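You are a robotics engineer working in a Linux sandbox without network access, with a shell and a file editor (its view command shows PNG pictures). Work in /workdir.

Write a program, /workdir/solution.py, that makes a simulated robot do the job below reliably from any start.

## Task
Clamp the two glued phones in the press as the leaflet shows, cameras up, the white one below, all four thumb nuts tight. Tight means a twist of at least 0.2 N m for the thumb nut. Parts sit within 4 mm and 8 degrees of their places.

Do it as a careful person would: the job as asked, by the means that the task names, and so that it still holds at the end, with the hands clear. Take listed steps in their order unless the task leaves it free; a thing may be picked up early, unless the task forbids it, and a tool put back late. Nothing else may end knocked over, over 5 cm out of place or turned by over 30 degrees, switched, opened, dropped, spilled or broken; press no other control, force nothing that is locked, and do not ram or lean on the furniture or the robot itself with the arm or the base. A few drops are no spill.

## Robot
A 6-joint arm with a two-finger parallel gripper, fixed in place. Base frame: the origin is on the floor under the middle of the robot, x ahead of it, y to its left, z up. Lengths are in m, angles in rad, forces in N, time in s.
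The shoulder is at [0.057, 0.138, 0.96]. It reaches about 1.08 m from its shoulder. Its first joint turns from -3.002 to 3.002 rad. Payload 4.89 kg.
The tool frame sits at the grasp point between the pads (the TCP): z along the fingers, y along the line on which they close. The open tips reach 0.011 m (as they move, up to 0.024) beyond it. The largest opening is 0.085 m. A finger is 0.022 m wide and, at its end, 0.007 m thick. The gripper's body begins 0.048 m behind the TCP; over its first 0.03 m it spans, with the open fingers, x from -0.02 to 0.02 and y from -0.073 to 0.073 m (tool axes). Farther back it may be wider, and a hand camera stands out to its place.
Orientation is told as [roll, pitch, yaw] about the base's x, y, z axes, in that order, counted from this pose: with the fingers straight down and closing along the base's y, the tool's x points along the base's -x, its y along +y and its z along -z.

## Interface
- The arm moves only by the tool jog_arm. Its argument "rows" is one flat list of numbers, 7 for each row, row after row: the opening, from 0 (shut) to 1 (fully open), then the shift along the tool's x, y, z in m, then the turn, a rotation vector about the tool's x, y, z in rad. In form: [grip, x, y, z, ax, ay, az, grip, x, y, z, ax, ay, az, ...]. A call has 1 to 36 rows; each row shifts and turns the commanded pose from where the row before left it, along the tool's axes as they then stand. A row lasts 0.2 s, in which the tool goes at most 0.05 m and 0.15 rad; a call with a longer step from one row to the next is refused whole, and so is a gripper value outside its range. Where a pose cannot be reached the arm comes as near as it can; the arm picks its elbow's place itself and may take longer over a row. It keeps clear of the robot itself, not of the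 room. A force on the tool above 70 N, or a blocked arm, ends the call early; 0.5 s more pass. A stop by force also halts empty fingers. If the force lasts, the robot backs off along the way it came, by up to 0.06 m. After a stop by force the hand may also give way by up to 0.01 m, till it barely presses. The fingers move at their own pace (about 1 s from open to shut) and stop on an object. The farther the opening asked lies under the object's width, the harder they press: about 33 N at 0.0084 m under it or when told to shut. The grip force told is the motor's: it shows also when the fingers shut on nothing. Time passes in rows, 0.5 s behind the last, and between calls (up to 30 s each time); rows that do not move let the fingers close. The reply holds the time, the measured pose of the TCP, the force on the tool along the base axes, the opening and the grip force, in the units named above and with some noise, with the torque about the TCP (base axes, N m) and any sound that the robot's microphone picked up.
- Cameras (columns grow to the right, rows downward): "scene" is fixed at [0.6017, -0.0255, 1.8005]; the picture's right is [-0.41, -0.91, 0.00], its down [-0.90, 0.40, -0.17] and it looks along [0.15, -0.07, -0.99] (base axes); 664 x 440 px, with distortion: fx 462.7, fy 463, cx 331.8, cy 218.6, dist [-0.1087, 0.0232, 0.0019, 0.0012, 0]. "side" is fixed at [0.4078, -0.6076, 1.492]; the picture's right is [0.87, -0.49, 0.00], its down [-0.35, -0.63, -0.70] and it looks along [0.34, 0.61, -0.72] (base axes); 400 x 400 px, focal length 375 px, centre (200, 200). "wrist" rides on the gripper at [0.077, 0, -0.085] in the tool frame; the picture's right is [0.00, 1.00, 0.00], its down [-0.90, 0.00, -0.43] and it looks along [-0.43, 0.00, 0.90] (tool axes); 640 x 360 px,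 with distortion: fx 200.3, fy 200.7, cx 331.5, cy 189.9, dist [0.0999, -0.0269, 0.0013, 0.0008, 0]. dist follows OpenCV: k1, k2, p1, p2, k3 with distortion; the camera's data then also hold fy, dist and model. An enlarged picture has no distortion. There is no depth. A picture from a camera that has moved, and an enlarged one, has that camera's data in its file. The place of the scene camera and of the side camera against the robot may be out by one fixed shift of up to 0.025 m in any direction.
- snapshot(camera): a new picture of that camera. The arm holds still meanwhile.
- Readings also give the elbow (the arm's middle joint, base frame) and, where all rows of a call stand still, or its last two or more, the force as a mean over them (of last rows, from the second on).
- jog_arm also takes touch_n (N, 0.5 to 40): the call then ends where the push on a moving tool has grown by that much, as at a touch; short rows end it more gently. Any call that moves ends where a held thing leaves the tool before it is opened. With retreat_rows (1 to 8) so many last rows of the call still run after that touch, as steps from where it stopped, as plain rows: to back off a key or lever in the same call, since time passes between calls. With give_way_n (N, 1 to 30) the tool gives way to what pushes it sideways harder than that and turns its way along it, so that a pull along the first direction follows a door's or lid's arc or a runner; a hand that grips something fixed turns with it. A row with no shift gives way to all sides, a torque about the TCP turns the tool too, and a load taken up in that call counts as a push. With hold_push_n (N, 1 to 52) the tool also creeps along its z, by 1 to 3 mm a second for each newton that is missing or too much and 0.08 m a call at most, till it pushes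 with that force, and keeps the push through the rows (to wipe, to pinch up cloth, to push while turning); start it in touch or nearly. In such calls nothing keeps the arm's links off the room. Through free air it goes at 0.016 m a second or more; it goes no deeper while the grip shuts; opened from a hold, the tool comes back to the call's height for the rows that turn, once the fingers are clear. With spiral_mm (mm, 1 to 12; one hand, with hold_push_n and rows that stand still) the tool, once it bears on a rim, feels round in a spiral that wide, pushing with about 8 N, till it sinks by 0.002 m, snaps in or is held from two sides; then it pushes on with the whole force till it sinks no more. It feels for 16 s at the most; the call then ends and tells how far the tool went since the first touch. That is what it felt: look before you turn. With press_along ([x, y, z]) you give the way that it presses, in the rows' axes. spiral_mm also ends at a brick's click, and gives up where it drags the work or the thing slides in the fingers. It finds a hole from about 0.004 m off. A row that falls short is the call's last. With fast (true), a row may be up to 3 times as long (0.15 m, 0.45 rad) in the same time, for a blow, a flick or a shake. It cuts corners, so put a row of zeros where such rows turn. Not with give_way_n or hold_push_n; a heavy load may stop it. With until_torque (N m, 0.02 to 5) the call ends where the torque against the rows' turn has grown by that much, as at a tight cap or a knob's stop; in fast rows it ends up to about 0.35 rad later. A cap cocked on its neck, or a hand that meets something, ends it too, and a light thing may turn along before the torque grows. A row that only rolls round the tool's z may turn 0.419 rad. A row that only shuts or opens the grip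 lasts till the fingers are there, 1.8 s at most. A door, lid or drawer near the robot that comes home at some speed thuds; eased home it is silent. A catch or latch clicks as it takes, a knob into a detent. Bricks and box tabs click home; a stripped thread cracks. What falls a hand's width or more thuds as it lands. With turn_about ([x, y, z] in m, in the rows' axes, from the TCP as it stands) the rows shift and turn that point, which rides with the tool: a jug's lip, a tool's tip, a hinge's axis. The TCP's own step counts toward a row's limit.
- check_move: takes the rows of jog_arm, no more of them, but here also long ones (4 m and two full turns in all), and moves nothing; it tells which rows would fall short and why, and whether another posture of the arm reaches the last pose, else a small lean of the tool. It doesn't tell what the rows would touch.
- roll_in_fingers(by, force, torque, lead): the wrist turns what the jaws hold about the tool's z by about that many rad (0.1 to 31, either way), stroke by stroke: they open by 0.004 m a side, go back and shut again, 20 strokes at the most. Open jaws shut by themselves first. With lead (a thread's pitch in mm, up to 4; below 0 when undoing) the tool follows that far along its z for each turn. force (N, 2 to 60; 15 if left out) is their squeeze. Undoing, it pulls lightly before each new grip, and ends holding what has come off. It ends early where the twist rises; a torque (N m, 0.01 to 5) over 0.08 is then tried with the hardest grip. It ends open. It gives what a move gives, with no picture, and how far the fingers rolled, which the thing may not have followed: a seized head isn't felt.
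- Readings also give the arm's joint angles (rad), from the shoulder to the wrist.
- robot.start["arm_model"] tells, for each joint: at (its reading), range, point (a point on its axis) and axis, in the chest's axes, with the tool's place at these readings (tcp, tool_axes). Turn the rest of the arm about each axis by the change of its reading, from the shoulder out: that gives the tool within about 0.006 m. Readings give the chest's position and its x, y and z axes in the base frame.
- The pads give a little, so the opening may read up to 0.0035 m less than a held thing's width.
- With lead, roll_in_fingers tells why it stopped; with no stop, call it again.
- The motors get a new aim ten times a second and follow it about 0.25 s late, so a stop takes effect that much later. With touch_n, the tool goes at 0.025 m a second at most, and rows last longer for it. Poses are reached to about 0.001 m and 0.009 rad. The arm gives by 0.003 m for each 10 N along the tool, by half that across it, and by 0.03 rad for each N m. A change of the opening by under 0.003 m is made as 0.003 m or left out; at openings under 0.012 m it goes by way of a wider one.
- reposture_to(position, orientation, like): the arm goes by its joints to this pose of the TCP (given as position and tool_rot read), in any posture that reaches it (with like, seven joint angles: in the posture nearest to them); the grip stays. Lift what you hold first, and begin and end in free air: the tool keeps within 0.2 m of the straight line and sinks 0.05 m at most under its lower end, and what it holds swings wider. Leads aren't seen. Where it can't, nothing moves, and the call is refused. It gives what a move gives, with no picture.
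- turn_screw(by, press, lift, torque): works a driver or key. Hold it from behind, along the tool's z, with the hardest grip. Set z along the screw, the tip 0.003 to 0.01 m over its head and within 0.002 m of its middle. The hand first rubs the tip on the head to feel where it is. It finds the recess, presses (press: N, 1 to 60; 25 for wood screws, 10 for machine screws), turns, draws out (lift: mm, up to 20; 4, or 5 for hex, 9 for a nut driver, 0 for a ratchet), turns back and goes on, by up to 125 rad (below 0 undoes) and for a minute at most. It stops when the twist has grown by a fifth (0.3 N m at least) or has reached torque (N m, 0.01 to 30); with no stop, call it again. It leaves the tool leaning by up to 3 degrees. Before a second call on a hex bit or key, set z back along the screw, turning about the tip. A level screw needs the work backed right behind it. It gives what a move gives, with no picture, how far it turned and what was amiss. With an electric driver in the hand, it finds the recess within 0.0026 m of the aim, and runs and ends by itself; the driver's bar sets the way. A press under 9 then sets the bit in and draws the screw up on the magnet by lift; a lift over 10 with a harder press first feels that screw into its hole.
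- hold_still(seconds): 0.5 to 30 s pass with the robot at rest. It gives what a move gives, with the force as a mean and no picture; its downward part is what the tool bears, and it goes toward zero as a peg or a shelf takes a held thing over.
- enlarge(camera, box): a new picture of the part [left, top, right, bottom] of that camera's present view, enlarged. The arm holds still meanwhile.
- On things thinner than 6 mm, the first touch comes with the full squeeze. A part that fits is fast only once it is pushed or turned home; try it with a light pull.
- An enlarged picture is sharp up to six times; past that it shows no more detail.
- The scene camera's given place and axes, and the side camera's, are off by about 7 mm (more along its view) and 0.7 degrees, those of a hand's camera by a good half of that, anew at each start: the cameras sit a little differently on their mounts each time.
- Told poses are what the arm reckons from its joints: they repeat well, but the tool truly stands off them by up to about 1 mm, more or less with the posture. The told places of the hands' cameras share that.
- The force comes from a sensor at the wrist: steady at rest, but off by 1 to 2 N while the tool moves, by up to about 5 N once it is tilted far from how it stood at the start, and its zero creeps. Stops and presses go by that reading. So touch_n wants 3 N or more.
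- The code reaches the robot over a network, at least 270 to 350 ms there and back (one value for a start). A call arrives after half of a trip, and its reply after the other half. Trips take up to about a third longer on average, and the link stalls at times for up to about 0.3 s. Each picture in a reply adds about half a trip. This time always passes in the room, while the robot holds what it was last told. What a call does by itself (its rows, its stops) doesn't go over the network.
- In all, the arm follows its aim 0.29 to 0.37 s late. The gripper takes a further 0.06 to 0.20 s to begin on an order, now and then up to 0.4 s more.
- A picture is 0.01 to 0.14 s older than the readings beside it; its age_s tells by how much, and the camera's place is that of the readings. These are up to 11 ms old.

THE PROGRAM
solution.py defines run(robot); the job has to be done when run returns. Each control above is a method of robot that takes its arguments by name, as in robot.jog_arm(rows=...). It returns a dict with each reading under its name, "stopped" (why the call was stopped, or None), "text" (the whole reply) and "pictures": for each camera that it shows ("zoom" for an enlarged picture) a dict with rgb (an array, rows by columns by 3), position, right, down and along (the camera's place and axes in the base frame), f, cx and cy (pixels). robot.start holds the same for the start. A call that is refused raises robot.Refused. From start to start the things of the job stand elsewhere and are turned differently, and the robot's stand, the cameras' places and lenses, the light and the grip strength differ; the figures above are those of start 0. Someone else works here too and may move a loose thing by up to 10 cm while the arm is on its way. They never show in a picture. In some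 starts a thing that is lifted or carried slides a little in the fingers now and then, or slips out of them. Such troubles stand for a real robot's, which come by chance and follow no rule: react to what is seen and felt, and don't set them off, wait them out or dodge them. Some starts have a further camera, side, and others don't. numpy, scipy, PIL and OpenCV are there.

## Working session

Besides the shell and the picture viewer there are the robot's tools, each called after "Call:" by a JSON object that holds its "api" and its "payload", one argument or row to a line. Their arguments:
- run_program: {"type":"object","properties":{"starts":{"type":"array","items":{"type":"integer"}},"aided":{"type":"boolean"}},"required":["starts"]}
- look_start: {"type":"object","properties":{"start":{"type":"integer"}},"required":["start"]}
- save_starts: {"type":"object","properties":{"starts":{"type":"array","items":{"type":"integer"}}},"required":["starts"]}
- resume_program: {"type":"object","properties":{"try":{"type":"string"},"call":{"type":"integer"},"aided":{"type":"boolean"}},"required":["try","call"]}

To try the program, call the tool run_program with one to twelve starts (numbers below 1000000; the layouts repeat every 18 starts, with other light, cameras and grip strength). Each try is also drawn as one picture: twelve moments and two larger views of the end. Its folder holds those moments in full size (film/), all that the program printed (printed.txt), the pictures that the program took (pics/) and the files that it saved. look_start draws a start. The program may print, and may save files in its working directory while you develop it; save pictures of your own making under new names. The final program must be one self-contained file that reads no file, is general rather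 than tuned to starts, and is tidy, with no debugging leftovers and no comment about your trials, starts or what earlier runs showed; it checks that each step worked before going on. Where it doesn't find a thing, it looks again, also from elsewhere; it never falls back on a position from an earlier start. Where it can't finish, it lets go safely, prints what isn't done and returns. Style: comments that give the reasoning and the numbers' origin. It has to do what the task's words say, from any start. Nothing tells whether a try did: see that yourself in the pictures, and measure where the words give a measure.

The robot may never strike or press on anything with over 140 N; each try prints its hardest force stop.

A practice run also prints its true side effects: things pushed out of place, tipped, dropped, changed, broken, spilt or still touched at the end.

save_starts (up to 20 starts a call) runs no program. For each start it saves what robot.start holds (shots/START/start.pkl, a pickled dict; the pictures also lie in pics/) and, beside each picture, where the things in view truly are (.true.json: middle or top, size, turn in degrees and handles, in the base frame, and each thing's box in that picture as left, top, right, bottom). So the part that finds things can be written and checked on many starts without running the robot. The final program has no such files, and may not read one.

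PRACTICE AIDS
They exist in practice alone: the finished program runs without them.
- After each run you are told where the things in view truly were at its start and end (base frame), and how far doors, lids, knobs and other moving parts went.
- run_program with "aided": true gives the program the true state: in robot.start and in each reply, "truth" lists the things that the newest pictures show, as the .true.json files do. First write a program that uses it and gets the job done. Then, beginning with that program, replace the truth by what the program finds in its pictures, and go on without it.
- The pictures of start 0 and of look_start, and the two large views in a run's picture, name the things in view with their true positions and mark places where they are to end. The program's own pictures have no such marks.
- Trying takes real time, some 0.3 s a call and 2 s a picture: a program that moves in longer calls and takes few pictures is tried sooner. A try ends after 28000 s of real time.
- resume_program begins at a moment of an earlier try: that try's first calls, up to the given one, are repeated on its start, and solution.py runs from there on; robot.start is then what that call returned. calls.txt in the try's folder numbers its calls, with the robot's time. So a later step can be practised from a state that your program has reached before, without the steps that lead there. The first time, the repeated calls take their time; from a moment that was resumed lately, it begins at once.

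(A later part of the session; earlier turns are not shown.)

```bash
cd /workdir && cat parts/50_room.py parts/60_bench.py
```

```text
# ---------------------------------------------------------------- room for the hand

FINGER_HALF_WIDTH = 11 * MM
FINGER_PLAY = 9 * MM                 # the fingers open by this much round a part
PUSH_GAP = 6 * MM                    # the fingers come down this far behind what they push


def finger_sections(width):
    """Cuts through one finger as (z, half x, inner y, outer y), from the tip backwards."""
    tip, inner = tip_reach(width), width / 2
    return [(tip, FINGER_HALF_WIDTH, inner, inner + 7.5 * MM),
            (tip - 20 * MM, FINGER_HALF_WIDTH, inner, inner + 12 * MM),
            (tip - 40 * MM, 14 * MM, inner, inner + 22 * MM),
            (-48 * MM, 20 * MM, inner, inner + 31 * MM)]


def hand_cloud(width):
    """Points on the hand, with the room that the fingers need to open from `width`."""
    cuts = np.array(finger_sections(width)) + [0, 0, 0, FINGER_PLAY / 2]
    body = in_mm((-48, 20, 0, 0), (-78, 30, 0, 73), (-110, 40, 0, 60), (-200, 45, 0, 45))
    body[0, 3] = cuts[-1, 3]
    points = []
    for sections, across in ((cuts, 3), (body, 7)):
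        for a, b in zip(sections, sections[1:]):
            for z, half, inner, outer in np.linspace(a, b, 4):
                points += [(x, side * y, z) for x in np.linspace(-half, half, 5)
                           for y in np.linspace(inner, outer, across) for side in (1, -1)]
    camera = np.meshgrid(in_mm(50, 65, 80, 97), in_mm(-20, -7, 7, 20), in_mm(-110, -90, -72))
    return np.vstack([points, np.stack(camera, -1).reshape(-1, 3)])


def clearances(points, solids):
    """For sets of points (set, point, xyz), each set's distance to each (pose, size)."""
    gaps = []
    for frame, size in solids:
        local = apply(inverse(frame), points)
        if size[0] == size[1]:
            beside = np.hypot(local[..., 0], local[..., 1]) - size[0] / 2
        else:
            beside = (np.abs(local[..., :2]) - size[:2] / 2).max(-1)
        beyond = np.abs(local[..., 2] - size[2] / 2) - size[2] / 2
        gaps.append(np.maximum(beside, beyond).min(-1))
    return np.array(gaps).T


def grasps(part):
    """Poses of the hand round a resting part, each with a cost for being less than ideal.

    A leaning hand reaches farther, but mostly has to set the part down and take it anew.
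    """
    kind, frame = part.kind, part.frame
    if kind.round or kind is PLATE:
        yaws, offsets = np.arange(36) * 10 * DEG, [0]
    else:
        yaws, offsets = yaw_of(frame) + np.array([0, np.pi]), in_mm(0, -10, 10, -20, 20)
    found = []
    for yaw in yaws:
        for tilt in np.arange(-45, 46, 5) * DEG:
            axes = hand_pose((0, 0, 0), yaw, (0, tilt, 0))[:3, :3]
            # The lower corner of a leaning finger comes near the part's middle.
            slope = axes[2, 0]
            x = -np.clip(12 * MM * slope, -7 * MM, 7 * MM)
            height = kind.tip_height + (FINGER_HALF_WIDTH - abs(x)) * abs(slope)
            for offset in offsets:
                spot = apply(frame, [offset, 0, height]) - axes @ [x, 0, tip_reach(kind.width)]
                found.append((pose(spot, axes), 6 * (abs(tilt) > DEG) + 15 * abs(tilt)
                              + abs(offset) / (6 * MM)))
    return found


def pushes(part, quarter, spacing):
    """Poses of the hand behind one of a part's four sides, each with a cost."""
    side = part.frame @ flat(0, 0, 0, quarter * np.pi / 2)
    way, cloud, found = side[:3, 0], hand_cloud(spacing), []
    for yaw in yaw_of(side) + np.array([0, np.pi]):
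        for tilt in np.arange(-45, 46, 5) * DEG:
            hand = hand_pose((0, 0, 0), yaw, (0, tilt, 0))
            points = apply(hand, cloud)
            lowest = points[:, 2].min()
            front = (points[points[:, 2] < lowest + part.kind.size[2]] @ way).max()
            back = front + PUSH_GAP + part.kind.size[quarter % 2] / 2
            found.append((shifted(hand, side[:3, 3] - back * way + [0, 0, 2.5 * MM - lowest]),
                          10 * abs(tilt)))
    return found


def footprint(kind):
    """Points all over a part's underside."""
    x, y = np.meshgrid(*(np.linspace(-size / 2, size / 2, int(size / (8 * MM)) + 2)
                         for size in kind.size[:2]))
    return np.c_[x.ravel(), y.ravel(), np.zeros(x.size)]
# ---------------------------------------------------------------- the bench

BENCH_GUESS = 0.75                   # a usual bench height: only where the search begins
CARRY_HEIGHT = 125 * MM              # clears a nut on a stud's tip (106 mm)
WORK_AREA = in_mm((-460, -310), (380, 300))    # round the press, from the wall to the next job
KIT = {PAD: 3, WHITE: 1, GREEN: 1, PLATE: 1, PIN: 2, SLEEVE: 4, NUT: 4}


class Camera:
    """One of the robot's cameras, with what has been learned about it."""

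    def __init__(self, robot, name):
        self.robot = robot
        self.name = name
        self.mount = np.eye(4)
        self.gain = 1.0
        self.plain = View(robot.start["pictures"][name], self.mount)

    def snapshot(self):
        picture = self.robot.snapshot(camera=self.name)["pictures"][self.name]
        return View(picture, self.mount, self.gain)

    def balance(self, view):
        """Set the colours by the mat in a view. Gives the mat's pixels, or None."""
        mat = mat_pixels(view)
        if mat is not None:
            self.gain = self.gain * MAT_COLOUR / np.median(view.rgb[mat], 0)
        return mat

    def pixels(self, points, told=None):
        return self.plain.project(points, (self.plain.told if told is None else told) @ self.mount)

    def enlarge(self, pixels):
        """An enlarged view that holds these pixels; more than six times adds nothing."""
        size = np.array(self.plain.clear.shape[::-1])
        low, high = np.clip(pixels.min(0), 0, size), np.clip(pixels.max(0), 0, size)
        half = np.maximum((high - low) / 2, size / 12)
        middle = np.clip((low + high) / 2, half, size - half)
        box = [int(round(edge)) for edge in (*(middle - half), *(middle + half))]
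        picture = self.robot.enlarge(camera=self.name, box=box)["pictures"]["zoom"]
        return View(picture, self.mount, self.gain)


class Bench:
    """Knows where things are, and takes the hand to them."""

    def __init__(self, robot):
        self.robot = robot
        self.arm = Arm(robot)
        _DBG["arm"] = self.arm  #DBG
        self.scene = Camera(robot, "scene")
        self.wrist = Camera(robot, "wrist")
        self.camera_in_hand = inverse(self.arm.measured()) @ self.wrist.plain.told
        self.level = BENCH_GUESS
        self.press = None                # at bench level
        self.mat = None                  # its lowest and highest corner in the press's frame
        self.rack = None
        self.loose = []
        self.mounted = []
        self.held = None

    # ---- moving

    def holds(self):
        """Is the part still in the fingers? Without it they shut 9 mm further."""
        return self.held is not None and abs(self.arm.width() - self.held.kind.width) < 4 * MM

    def aloft(self, hand, height=CARRY_HEIGHT):
        """The pose moved up or down so that the lowest point of hand and load is at `height`."""
        points = hand_cloud(self.arm.width())
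        if self.held is not None:
            points = np.vstack([points, self.held.outline()])
        return self.arm.within_reach(raised(hand, self.level + height - apply(hand, points)[:, 2].min()))

    def go(self, hand, **pace):
        """A move through free air. A part that slips out ends it, and the caller sees to that."""
        hand = self.arm.within_reach(hand)
        for _ in range(3):
            stopped = self.arm.move(hand, **pace)
            if stopped: log("go stopped:", stopped, self.arm.width())  #DBG
            if self.held is not None and not self.holds():
                return
            if self.arm.is_at(hand):
                return
            if stopped and "force" in stopped:
                break
        raise Trouble(f"the arm did not get through ({stopped or 'out of reach'})")

    def rise(self):
        """Lift to carrying height; straight up for the first 4 cm, out of holes and off studs."""
        top = self.aloft(self.arm.aim)
        climb = top[2, 3] - self.arm.aim[2, 3]
        if apart(top, self.arm.aim) > 1 * MM and climb > 45 * MM:
            self.go(raised(self.arm.aim, 40 * MM), step=20 * MM)
        if climb > 3 * MM:
            self.go(top, step=25 * MM)

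    def travel(self, hand, height=CARRY_HEIGHT):
        """Over everything on the bench to above a pose."""
        self.rise()
        if self.held is None or self.holds():
            self.go(self.aloft(hand, height))

    def park(self, towards):
        """Clear the scene camera's view: drawn in, and turned to the side away from the wall."""
        bearing = self.arm.bearing(towards) - 50 * DEG
        spot = self.arm.shoulder + 0.38 * np.array([np.cos(bearing), np.sin(bearing), 0])
        self.rise()
        self.go(hand_pose([*spot[:2], self.level + 0.25], bearing))

    # ---- room

    def solids(self, but=None):
        fixed = [(self.press, BASE_SIZE)]
        fixed += [(self.press @ flat(*stud, 0), STUD_SIZE) for stud in STUDS]
        parts = self.loose + self.mounted + [self.rack] * (self.rack is not None)
        return fixed + [solid for part in parts if part is not but for solid in part.solids()]

    def off_mat(self, points):
        """How far points stand out beyond the mat."""
        local = apply(inverse(self.press), points)[:, :2]
        return max((self.mat[0] - local).max(), (local - self.mat[1]).max())

    def best_pose(self, options, width, but=None, lift=45 * MM):
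        """Of (pose, cost) options for the hand, the best one that is in reach and has room."""
        here = self.arm.posture(self.arm.aim)[2]
        poses, costs = [], []
        for hand, cost in options:
            spare, _, last = self.arm.posture(hand)
            spare = min(spare, self.arm.posture(raised(hand, lift))[0])
            if spare > 6 * MM and abs(last) < ROLL_LIMIT:
                poses.append(hand)
                costs.append(cost + 0.3 * abs(last - here) + max(0, 1 - spare / (25 * MM)) * 4)
        if not poses:
            return None
        points = np.array([apply(hand, cloud) for cloud in [hand_cloud(width)] for hand in poses])
        near = [(frame, size) for frame, size in self.solids(but)
                if min(apart(frame, hand) for hand in poses) < 0.2 + size[0] / 2]
        gaps = clearances(points, near + [(flat(*poses[0][:2, 3], self.level - 1), np.ones(3))])
        costs += (np.clip(12 * MM - gaps[:, :-1], 0, None) ** 2).sum(1) / (4 * MM) ** 2
        # The wall, the leaflet and the next job stand beyond the mat, to the sides and behind.
        local = apply(inverse(self.press), points)
        beyond = np.max([self.mat[0, 0] - local[..., 0], local[..., 0] - self.mat[1, 0],
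                         local[..., 1] - self.mat[1, 1]], axis=(0, 2))
        costs += 2 * (np.clip(beyond, 0, None) / (50 * MM)) ** 2
        costs[gaps.min(1) < 0] = np.inf
        log("  pose of", len(poses), "cost %.1f gap %.1f beyond %.0f" % (costs.min(), gaps[np.argmin(costs), :-1].min() / MM, beyond[np.argmin(costs)] / MM), "yaw/lean", *[np.round(np.array(a) / DEG) for a in yaw_and_lean(poses[np.argmin(costs)])], "spare %.3f j6 %.2f" % self.arm.posture(poses[np.argmin(costs)])[::2])  #DBG
        return poses[np.argmin(costs)] if np.isfinite(costs.min()) else None

    # ---- looking

    def look(self, points, margin):
        """An enlarged hand camera view of some points and a margin round them."""
        hand = self.arm.measured()
        around = np.vstack([points + margin * way for way in np.vstack([np.eye(3)[:2], -np.eye(3)[:2]])])
        view = self.wrist.enlarge(self.wrist.pixels(around, hand @ self.camera_in_hand))
        # Only a finger's near half can hide what lies between the fingers.
        for side in (1, -1):
            view.hide(apply(self.hand_in(view), [
                (x, side * (y + 0.5 * MM), z) for z, half, inner, outer
                in finger_sections(self.arm.width()) for x in (0, half) for y in (inner, outer)]))
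        return view

    def hand_in(self, view):
        """The hand's pose at a view; the camera's told pose has more digits than the tool's."""
        return view.told @ inverse(self.camera_in_hand)

    def spot_press(self):
        """The press as the scene camera sees it, with the arm out of the way."""
        for attempt in range(3):
            view = self.scene.snapshot() if attempt else self.scene.plain
            mat = self.scene.balance(view)
            middle = self.arm.aim[:3, 3]
            if mat is not None:
                ray = view.camera[:3, :3] @ [*(np.median(np.argwhere(mat), 0)[::-1] - view.centre)
                                             / view.focal, 1]
                middle = view.camera[:3, 3] + ray * (self.level - view.camera[2, 3]) / ray[2]
            self.park(middle)
            found = find([self.scene.snapshot()], BASE, np.r_[middle[:2], self.level], 0.35,
                         depth=30 * MM)
            if found and found[0][0] > 0.55:
                return self.facing_robot(found[0][1])
        raise Trouble("the press is not to be seen")

    def facing_robot(self, press):
        """The press looks the same from both sides; its y is to point away from the robot."""
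        away = press[:2, 1] @ (press[:2, 3] - self.arm.shoulder[:2]) > 0
        return press if away else press @ flat(0, 0, 0, np.pi)

    def calibrate(self):
        """Measure the press and the bench height, and correct both cameras by them."""
        spotted = self.spot_press()
        self.level = spotted[2, 3]
        press = self.approach_press(spotted)
        self.level = press[2, 3]
        # Opposite views cancel the camera's error; two heights and side steps tell a turn
        # of the camera from a shift.
        sights = []
        for yaw, x, y, height in ((180, 0, 0, 0.17), (90, 0.04, -0.02, 0.125),
                                  (90, -0.04, -0.02, 0.17), (0, 0, 0, 0.115)):
            self.travel(hand_pose(apply(press, [x, y, 0]), yaw_of(press) + yaw * DEG), height)
            view = self.look(apply(press, BASE.body), 15 * MM)
            frame, score = refine(view, BASE, press, 10 * MM, 6 * MM)
            log("calib", round(score, 2), show(inverse(press) @ frame), sketch(view, [(BASE, frame)], "base"))  #DBG
            if score > 0.45:
                sights.append((view, frame))
        if len(sights) < 3:
            raise Trouble("the press could not be measured")
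        self.level = self.feel_top(press) - BASE_SIZE[2]
        press[2, 3] = self.level
        self.press, self.wrist.mount = adjust(press, sights)
        log("press", show(self.press), "mount", show(self.wrist.mount), "scene", show(inverse(self.press) @ spotted))  #DBG
        told = self.scene.plain.told
        self.scene.mount = inverse(told) @ self.press @ inverse(spotted) @ told

    def approach_press(self, spotted):
        """Find the press with the hand camera; the scene camera is off by up to 3 cm."""
        for attempt, yaw in enumerate((90, 180, 0)):
            self.travel(hand_pose(apply(spotted, [0, -0.03, 0]), yaw_of(spotted) + yaw * DEG), 0.19)
            if attempt == 0:
                self.wrist.balance(self.wrist.snapshot())
            view = self.look(apply(spotted, BASE.body), 70 * MM)
            found = [pair for step in in_mm(-45, -30, -15, 0, 15, 30, 45)
                     for pair in find([view], BASE, spotted[:3, 3] + [0, 0, step], 0.17, depth=15 * MM)]
            score, press = max(found, key=lambda pair: pair[0], default=(0, None))
            log("first sight", round(score, 2))  #DBG
            if score > 0.5:
                return self.facing_robot(press)
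        raise Trouble("the hand camera does not find the press")

    def feel_top(self, press):
        """The height of the press's top, by a touch of the shut fingers."""
        hand = hand_pose(apply(press, [0, 0, BASE_SIZE[2] + tip_reach(0)]), yaw_of(press))
        self.arm.opening = 0.0
        self.travel(hand)
        self.go(raised(hand, 14 * MM))
        if not self.arm.move(raised(hand, -14 * MM), step=1.5 * MM, touch_n=3.5):
            raise Trouble("the press is not where it was seen")
        self.arm.use(self.robot.hold_still, seconds=0.5)
        log("touch", self.arm.reading["position"], self.arm.reading.get("mean force"))  #DBG
        return self.arm.aim[2, 3] - tip_reach(0)

    # ---- the map of loose parts

    def missing(self, kind):
        """How many parts of a kind are neither mounted nor on the map."""
        return KIT[kind] - sum(part.kind is kind for part in self.mounted + self.loose)

    def survey(self):
        """Map the loose parts anew, in four enlarged pictures of the scene camera."""
        self.park(self.press[:3, 3])
        corners = self.scene.pixels(apply(self.press, [(x, y, 0) for x in WORK_AREA[:, 0]
                                                       for y in WORK_AREA[:, 1]]))
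        low = np.maximum(corners.min(0), 0)
        size = np.minimum(corners.max(0), self.scene.plain.clear.shape[::-1]) - low
        views = [self.scene.enlarge(low + size * (0.44 * np.array([i, j]) + [[0], [0.56]]))
                 for i in (0, 1) for j in (0, 1)]
        if self.mat is None:
            self.mat = mat_corners(views, self.press)
            log("mat", np.round(self.mat / MM))  #DBG
        self.loose = []
        self.take_stock(views, self.press[:3, 3], 0.52)

    def take_stock(self, views, centre, half):
        """Add to the map what the views show of the parts that are missing from it."""
        if self.rack is None:
            found = find(views, RACK, centre, half)
            if found and found[0][0] > 0.4:
                self.rack = Part(RACK, found[0][1])
                self.rack.frame[2, 3] = self.level
        sightings = [(score, kind, frame) for kind in KIT if self.missing(kind) and kind is not PIN
                     for score, frame in find(views, kind, centre, half)]
        if self.rack is not None and self.missing(PIN):
            for hole in RACK_HOLES:
                frame = self.rack.frame @ pose(hole)
                frame, score = refine(best_view(views, frame), PIN, frame, 4 * MM)
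                sightings += [(score, PIN, frame)] * (score > 0.25)
        for score, kind, frame in sorted(sightings, key=lambda sighting: -sighting[0]):
            local = (inverse(self.press) @ frame)[:2, 3]
            taken = any(apart(frame, other.frame) < 0.4 * (kind.size[1] + other.kind.size[1])
                        for other in self.loose + self.mounted)
            if (self.missing(kind) and not taken
                    and (WORK_AREA[0] < local).all() and (local < WORK_AREA[1]).all()):
                part = Part(kind, frame)
                part.note_lens(best_view(views, frame))
                self.loose.append(part)
                log("  stock", kind.name, round(score, 2), np.round(local / MM), round(part.lens_evidence, 1))  #DBG
```

```bash
cd /workdir && cat parts/70_job.py; cat build.py
```

```text
# ---------------------------------------------------------------- the job

SQUEEZE = 9 * MM                     # an opening this far under the width gives the full 33 N
STROKE = 2.9                         # the last joint's angle at each end of a turning stroke
SNUG_TORQUE = 0.12
TIGHT_TORQUE = 0.3                   # 0.2 N m is asked for; the fingers slip at 0.45


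class Job(Bench):
    """The steps of the leaflet."""

    def assemble(self):
        self.calibrate()
        self.survey()
        for hole in PIN_HOLES:
            self.mount(PIN, self.press @ pose(hole))
        height = BASE_SIZE[2]
        for kind in (PAD, WHITE, PAD, GREEN, PAD, PLATE):
            self.mount(kind, self.press @ flat(0, 0, height))
            height += kind.size[2]
        for stud in STUDS:
            self.mount(SLEEVE, self.press @ flat(*stud, height))
        height += SLEEVE.size[2]
        for stud in STUDS:
            self.mount(NUT, self.press @ flat(*stud, height))
        for nut in self.mounted[-4:]:
            self.tighten(nut)

    def mount(self, kind, seat):
        """Fetch a part of this kind and bring it to its seat, as often as it takes."""
        for _ in range(8):
            log("=== mount", kind.name, "real %.0f" % (_time.time() - _DBG["t0"]))  #DBG
            if self.fetch(kind) and self.install(kind, seat):
                self.mounted.append(Part(kind, seat))
                return
        raise Trouble(f"a {kind.name} could not be brought to its place")

    # ---- taking a part

    def choose(self, kind):
        """The loose part of a kind to take next: the one nearest to the robot."""
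        if not any(part.kind is kind for part in self.loose):
            self.survey()
        parts = [part for part in self.loose if part.kind is kind]
        if not parts:
            raise Trouble(f"no {kind.name} is to be found")
        return min(parts, key=lambda part: apart(part.frame, pose(self.arm.shoulder)))

    def plan_grasp(self, part):
        return self.best_pose(grasps(part), part.kind.width, but=part)

    def sight(self, part, leeway):
        """Measure a part where it is expected. If it is not there, the map is out of date."""
        view = self.look(part.outline(), leeway * (1.5 if part.kind.round else 3.5))
        frame, score = refine(view, part.kind, part.frame, leeway, 0.5 * MM)
        log("sight", part.kind.name, round(score, 2), show(inverse(part.frame) @ frame), sketch(view, [(part.kind, frame)], "see " + part.kind.name))  #DBG
        if score < (0.3 if part.kind is PIN else 0.45):
            self.loose = []
            return False
        frame[2, 3] = part.frame[2, 3]
        part.frame = frame
        part.note_lens(view)
        return True

    def overlook(self, part, grasp):
        """A place over the mat, where nothing tall stands, from which a part is seen."""
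        local = apply(inverse(self.press), part.frame[:3, 3])
        local[:2] = np.clip(local[:2], self.mat[0] - [0, 0.1], self.mat[1] - [0, 20 * MM])
        hand = self.aloft(hand_pose(apply(self.press, local), 0))
        way = part.frame[:2, 3] - hand[:2, 3]
        yaw = self.arm.bearing(hand[:3, 3]) if grasp is None else yaw_and_lean(grasp)[0]
        if np.linalg.norm(way) > 30 * MM:
            yaw = np.arctan2(way[1], way[0])
        hand = hand_pose(hand[:3, 3], yaw)
        last = self.arm.posture(hand)[2]
        return hand @ flat(0, 0, 0, np.clip(last, -ROLL_LIMIT, ROLL_LIMIT) - last)

    def fetch(self, kind):
        """Pick up a part. It may have been moved meanwhile, so it is sighted on the way down."""
        part = self.choose(kind)
        part.frame[2, 3] = self.level + RACK_HOLES[0, 2] * (kind is PIN)
        self.rise()
        self.arm.opening = kind.width + FINGER_PLAY
        self.travel(self.overlook(part, self.plan_grasp(part)))
        if not self.sight(part, 12 * MM):
            return False
        grasp = self.plan_grasp(part)
        if grasp is None:
            self.shove(part)
            return False
        self.come_down(raised(grasp, 38 * MM))
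        before = part.frame
        if not self.sight(part, 5 * MM) or apart(before, part.frame) > 4 * MM:
            return False
        if angle_between(before, part.frame) > 4 * DEG:
            return False
        return self.pick_up(part, part.frame @ inverse(before) @ grasp)

    def come_down(self, hand):
        """From an overlook: turn there, so that the camera does not swing at the wall."""
        if angle_between(hand, self.arm.aim) > 45 * DEG:
            self.travel(hand_pose(self.arm.aim[:3, 3], yaw_and_lean(hand)[0]))
        if apart(hand, self.arm.aim) > 15 * MM:
            self.travel(hand)
        self.go(hand)

    def shove(self, part):
        """Slide a part that is out of reach or hemmed in to where it can be gripped."""
        kind, others = part.kind, self.solids(but=part)
        for distance in in_mm(30, 50, 70, 90, 110):
            for quarter in range(4):
                way = (part.frame @ flat(0, 0, 0, quarter * np.pi / 2))[:3, 0]
                path = [shifted(part.frame, way * length) for length in np.linspace(8 * MM, distance, 8)]
                sweep = np.array([apply(raised(frame, 3 * MM), footprint(kind)) for frame in path])
                if (clearances(sweep, others).min() < 3 * MM
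                        or self.off_mat(sweep[-1]) > max(self.off_mat(part.outline()), 0)):
                    continue
                grasp = self.best_pose(grasps(Part(kind, path[-1])), kind.width, but=part)
                # Two fingers apart push it straight.
                spacing = 0.35 * kind.size[1 - quarter % 2] * (not kind.round)
                hand = self.best_pose(pushes(part, quarter, spacing), spacing)
                if grasp is None or hand is None or self.arm.posture(grasp)[0] < 30 * MM:
                    continue
                log("shove", distance, quarter)  #DBG
                self.arm.opening = spacing
                self.come_down(raised(hand, 38 * MM))
                if not self.arm.move(hand, step=5 * MM, touch_n=7):
                    self.arm.move(shifted(hand, way * (distance + PUSH_GAP)), step=5 * MM, touch_n=15)
                log("shoved", self.arm.reading["stopped"], self.arm.reading["contact_force"])  #DBG
                self.go(shifted(self.arm.aim, -5 * MM * way))
                part.frame = path[-1]
                return
        raise Trouble(f"there is no room to grip a {kind.name}")

    def pick_up(self, part, grasp):
        kind = part.kind
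        self.go(raised(grasp, 22 * MM))
        if self.arm.move(grasp, step=5 * MM, touch_n=7):
            log("blocked", self.arm.reading["stopped"], (self.arm.aim - grasp)[2, 3])  #DBG
            self.loose = []
            return False
        self.arm.grip(kind.width - SQUEEZE if kind is not PIN else 0)
        self.loose.remove(part)
        # The fingers centre the part, and square it if it has flat sides.
        frame = inverse(self.arm.measured()) @ part.frame
        log("gripped", self.arm.width(), show(frame), self.arm.reading["contact_force"])  #DBG
        frame[1, 3] = 0
        if kind in (PAD, WHITE, GREEN):
            frame = frame @ flat(0, 0, 0, -np.arctan(frame[1, 0] / frame[1, 1]))
        part.frame, self.held = frame, part
        if self.holds():
            self.rise()
        return self.holds() or self.lose()

    def lose(self):
        """The fingers are empty: where the part is now has to be found out."""
        log("LOST", self.arm.width(), self.arm.reading["position"], self.arm.reading["text"][:200])  #DBG
        self.arm.grip(self.held.kind.width + FINGER_PLAY)
        self.held = None
        self.loose = []
        return False

    # ---- placing a part

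    def measure_held(self):
        """Look how the part sits in the fingers now. Gives whether it was made out."""
        part, kind = self.held, self.held.kind
        view = self.look(apply(self.arm.measured(), part.outline()), 6 * MM if kind.round else 15 * MM)
        hand = self.hand_in(view)
        expected, pivot = hand @ part.frame, hand @ pose((0, 0, tip_reach(kind.width) - 5 * MM))
        yaw = 0 if kind.round else 0.05
        slide = 8 * MM if kind.round else 20 * MM
        frame, share = fit(view, kind, expected, [slide, 1 * MM, 4 * MM, 0.01, 0.2, yaw],
                           grid(x=(-slide, slide, 1 * MM), z=(-3 * MM, 9 * MM, 1.5 * MM),
                                pitch=(-0.48, 0.48, 0.04)), pivot)
        log("held", kind.name, round(share, 2), show(inverse(pivot) @ frame @ inverse(expected) @ pivot))  #DBG
        # A small part's distance shows poorly, so unless it has plainly slid, its depth in
        # the fingers is taken to be the same as before.
        steady, steady_share = fit(view, kind, expected, [1 * MM, 1 * MM, 0.2 * MM, 0.005, 0.01, yaw],
                                   grid(), pivot)
        if steady_share > share - 0.06:
            frame, share = steady, steady_share
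        log("  steady", round(steady_share, 2), show(inverse(pivot) @ steady @ inverse(expected) @ pivot), sketch(view, [(kind, frame)], "held " + kind.name))  #DBG
        if share < 0.4:
            return False
        part.frame = inverse(hand) @ frame
        part.note_lens(view, hand)
        return True

    def plan_place(self, seat):
        """The hand's pose that puts the held part on a seat, in any turn that suits the part."""
        part = self.held
        ways = 36 if part.kind.round else 1 if part.kind in (WHITE, GREEN) else 2
        hands = [seat @ flat(0, 0, 0, 2 * np.pi * i / ways) @ inverse(part.frame) for i in range(ways)]
        if part.kind is NUT:
            # It has to turn about the tool's axis, and the first stroke is to be a long one.
            if hands[0][2, 2] > -np.cos(3 * DEG):
                return None
            return self.best_pose([(hand, 3 * self.arm.posture(hand)[2]) for hand in hands], NUT.width)
        return self.best_pose([(hand, 0) for hand in hands], part.kind.width)

    def install(self, kind, seat):
        """Bring the held part to its seat and let go. Gives whether it is there."""
        for attempt in range(4):
            hand = self.plan_place(seat)
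            if hand is None:
                break
            self.travel(hand)
            if not self.holds():
                return self.lose()
            if not self.measure_held():
                continue
            hand = self.plan_place(seat)
            if hand is None:
                break
            if angle_between(hand, self.arm.aim) > 15 * DEG:
                self.travel(hand)
            if self.insert(hand, seat, attempt):
                self.let_go()
                return True
            if not self.holds():
                return self.lose()
        self.set_aside()
        return False

    def insert(self, hand, seat, attempt):
        """Lower the held part into the press. Gives whether it has come home."""
        kind = self.held.kind
        mouth = self.level + (BASE_SIZE[2] if kind is PIN else STUD_SIZE[2]) - seat[2, 3]
        self.arm.settle(raised(hand, mouth + 5 * MM), self.held.frame[:3, 3])
        if not self.holds():
            return False
        if kind is NUT:
            return self.start_nut(hand, seat, mouth)
        # A flat part that catches by one end turns in the fingers at about 5 N; the round
        # ones need more to ride in over their chamfers.
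        self.arm.move(raised(hand, -1.5 * MM), step=4 * MM, touch_n=10 if kind.round else 4)
        short = (self.arm.measured() - hand)[2, 3]
        log("insert short %.1f" % (short / MM), self.arm.reading["stopped"], self.arm.reading["contact_force"], self.arm.width())  #DBG
        return self.holds() and short < (4 * MM if kind is PIN else 2 * MM)

    def let_go(self):
        self.arm.grip(self.held.kind.width + FINGER_PLAY)
        self.held = None
        self.rise()

    def set_aside(self):
        """Stand the held part on a free spot of the mat, from where it is taken anew."""
        part, kind = self.held, self.held.kind
        self.rise()
        (left, front), (right, back) = self.mat
        inset = max(kind.size[0] / 2, 40 * MM)
        spots = [self.press @ flat(x, y, 0) for x in np.arange(left + inset, right - inset, 15 * MM)
                 for y in np.arange(front + 45 * MM, back - 45 * MM, 15 * MM)]
        spots = [spot for spot in spots if self.arm.posture(hand_pose(spot[:3, 3], 0))[0] > 60 * MM]
        room = clearances(np.array([apply(raised(spot, 3 * MM), footprint(kind)) for spot in spots]),
                          self.solids()).min(1)
        ways = 24 if kind.round else 2
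        options = [(spots[i] @ flat(0, 0, 0, 2 * np.pi * way / ways) @ inverse(part.frame),
                    -min(room[i], 40 * MM) / (5 * MM))
                   for i in np.argsort(-room)[:12] if room[i] > 4 * MM for way in range(ways)]
        hand = self.best_pose(options, kind.width)
        if hand is None:
            raise Trouble(f"there is no room to set down a {kind.name}")
        self.travel(hand)
        if self.holds():
            self.go(raised(hand, 15 * MM))
        if not self.holds():
            self.lose()
            return
        self.arm.move(raised(hand, -3 * MM), step=3 * MM, touch_n=6)
        log("set aside short %.1f" % ((self.arm.measured() - hand)[2, 3] / MM))  #DBG
        part.frame = hand @ part.frame
        self.loose.append(part)
        self.let_go()

    # ---- the nuts

    def stroke(self, end, pitch=0.0):
        """Poses that roll the hand until its last joint is at `end`, following a thread."""
        angle = end - self.arm.posture(self.arm.aim)[2]
        count = int(abs(angle) / 0.41) + 1
        return [self.arm.aim @ flat(0, 0, pitch * part / (2 * np.pi), part)
                for part in angle * np.arange(1, count + 1) / count]

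    def start_nut(self, hand, seat, mouth):
        """Set the held nut on its stud's tip and run it down until it is snug."""
        arm = self.arm
        arm.move(raised(hand, mouth - 5 * MM), step=2 * MM, touch_n=4)
        log("nut sunk %.1f" % ((mouth - (arm.measured() - hand)[2, 3]) / MM), arm.reading["stopped"], arm.reading["contact_force"])  #DBG
        for count in range(10):
            stopped = arm.send(self.stroke(STROKE, THREAD_PITCH), until_torque=SNUG_TORQUE)
            short = (arm.measured() - hand)[2, 3]
            log("stroke", count, "short %.1f" % (short / MM), np.round((arm.measured() - seat)[:2, 3] / MM, 1), arm.reading["contact_force"], arm.reading["moment"], arm.width(), (stopped or "")[:50], "j6 %.2f" % arm.reading["joint angles"][-1])  #DBG
            if stopped:
                return short < 2 * MM
            arm.grip(NUT.width + FINGER_PLAY)
            arm.move(hand_pose([*seat[:2, 3], arm.aim[2, 3]], yaw_and_lean(arm.aim)[0])) if count == 0 else None
            back = self.stroke(-STROKE)
            arm.send(back + back[-1:], [arm.opening] * len(back) + [NUT.width - SQUEEZE])
        return False

    def tighten(self, nut):
        """Turn a snug nut until it stands still under the full torque."""
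        hand = self.plan_grasp(nut)
        self.arm.opening = NUT.width + FINGER_PLAY
        self.travel(hand)
        self.go(raised(hand, 18 * MM))
        if self.arm.move(hand, step=4 * MM, touch_n=7):
            raise Trouble("the fingers did not get round a nut")
        for _ in range(5):
            reply = self.arm.use(self.robot.roll_in_fingers, by=2.0, force=30, torque=TIGHT_TORQUE,
                                 lead=THREAD_PITCH / MM)
            self.arm.opening = self.arm.width()
            log("tighten", reply["fingers rolled"], reply["strokes"], reply["stopped"], reply["position"], reply["gripper_width"])  #DBG
            if reply["stopped"] and "torque" in reply["stopped"] and abs(reply["fingers rolled"]) < 0.1:
                self.rise()
                return
        raise Trouble("a nut did not come tight")


def run(robot):
    job = Job(robot)
    try:
        job.assemble()
        job.park(job.press[:3, 3])
        print("done", "real %.0f" % (_time.time() - _DBG["t0"]))  #DBG
    except Trouble as trouble:
        print("Not finished:", trouble)
import glob,sys,re
files=sorted(glob.glob('/workdir/parts/*.py'))
src='\n\n'.join(open(f).read().strip('\n')+'\n' for f in files)
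extra=[a for a in sys.argv[1:] if a.endswith('.py')]
if 'final' in sys.argv:
    src=''.join(l for l in src.splitlines(True) if '#DBG' not in l)
    src=re.sub(r'\n{4,}','\n\n\n',src)
for e in extra: src+='\n\n'+open(e).read()
open('/workdir/solution.py','w').write(src)
compile(src,'solution.py','exec'); print(len(src.splitlines()),'lines')
```

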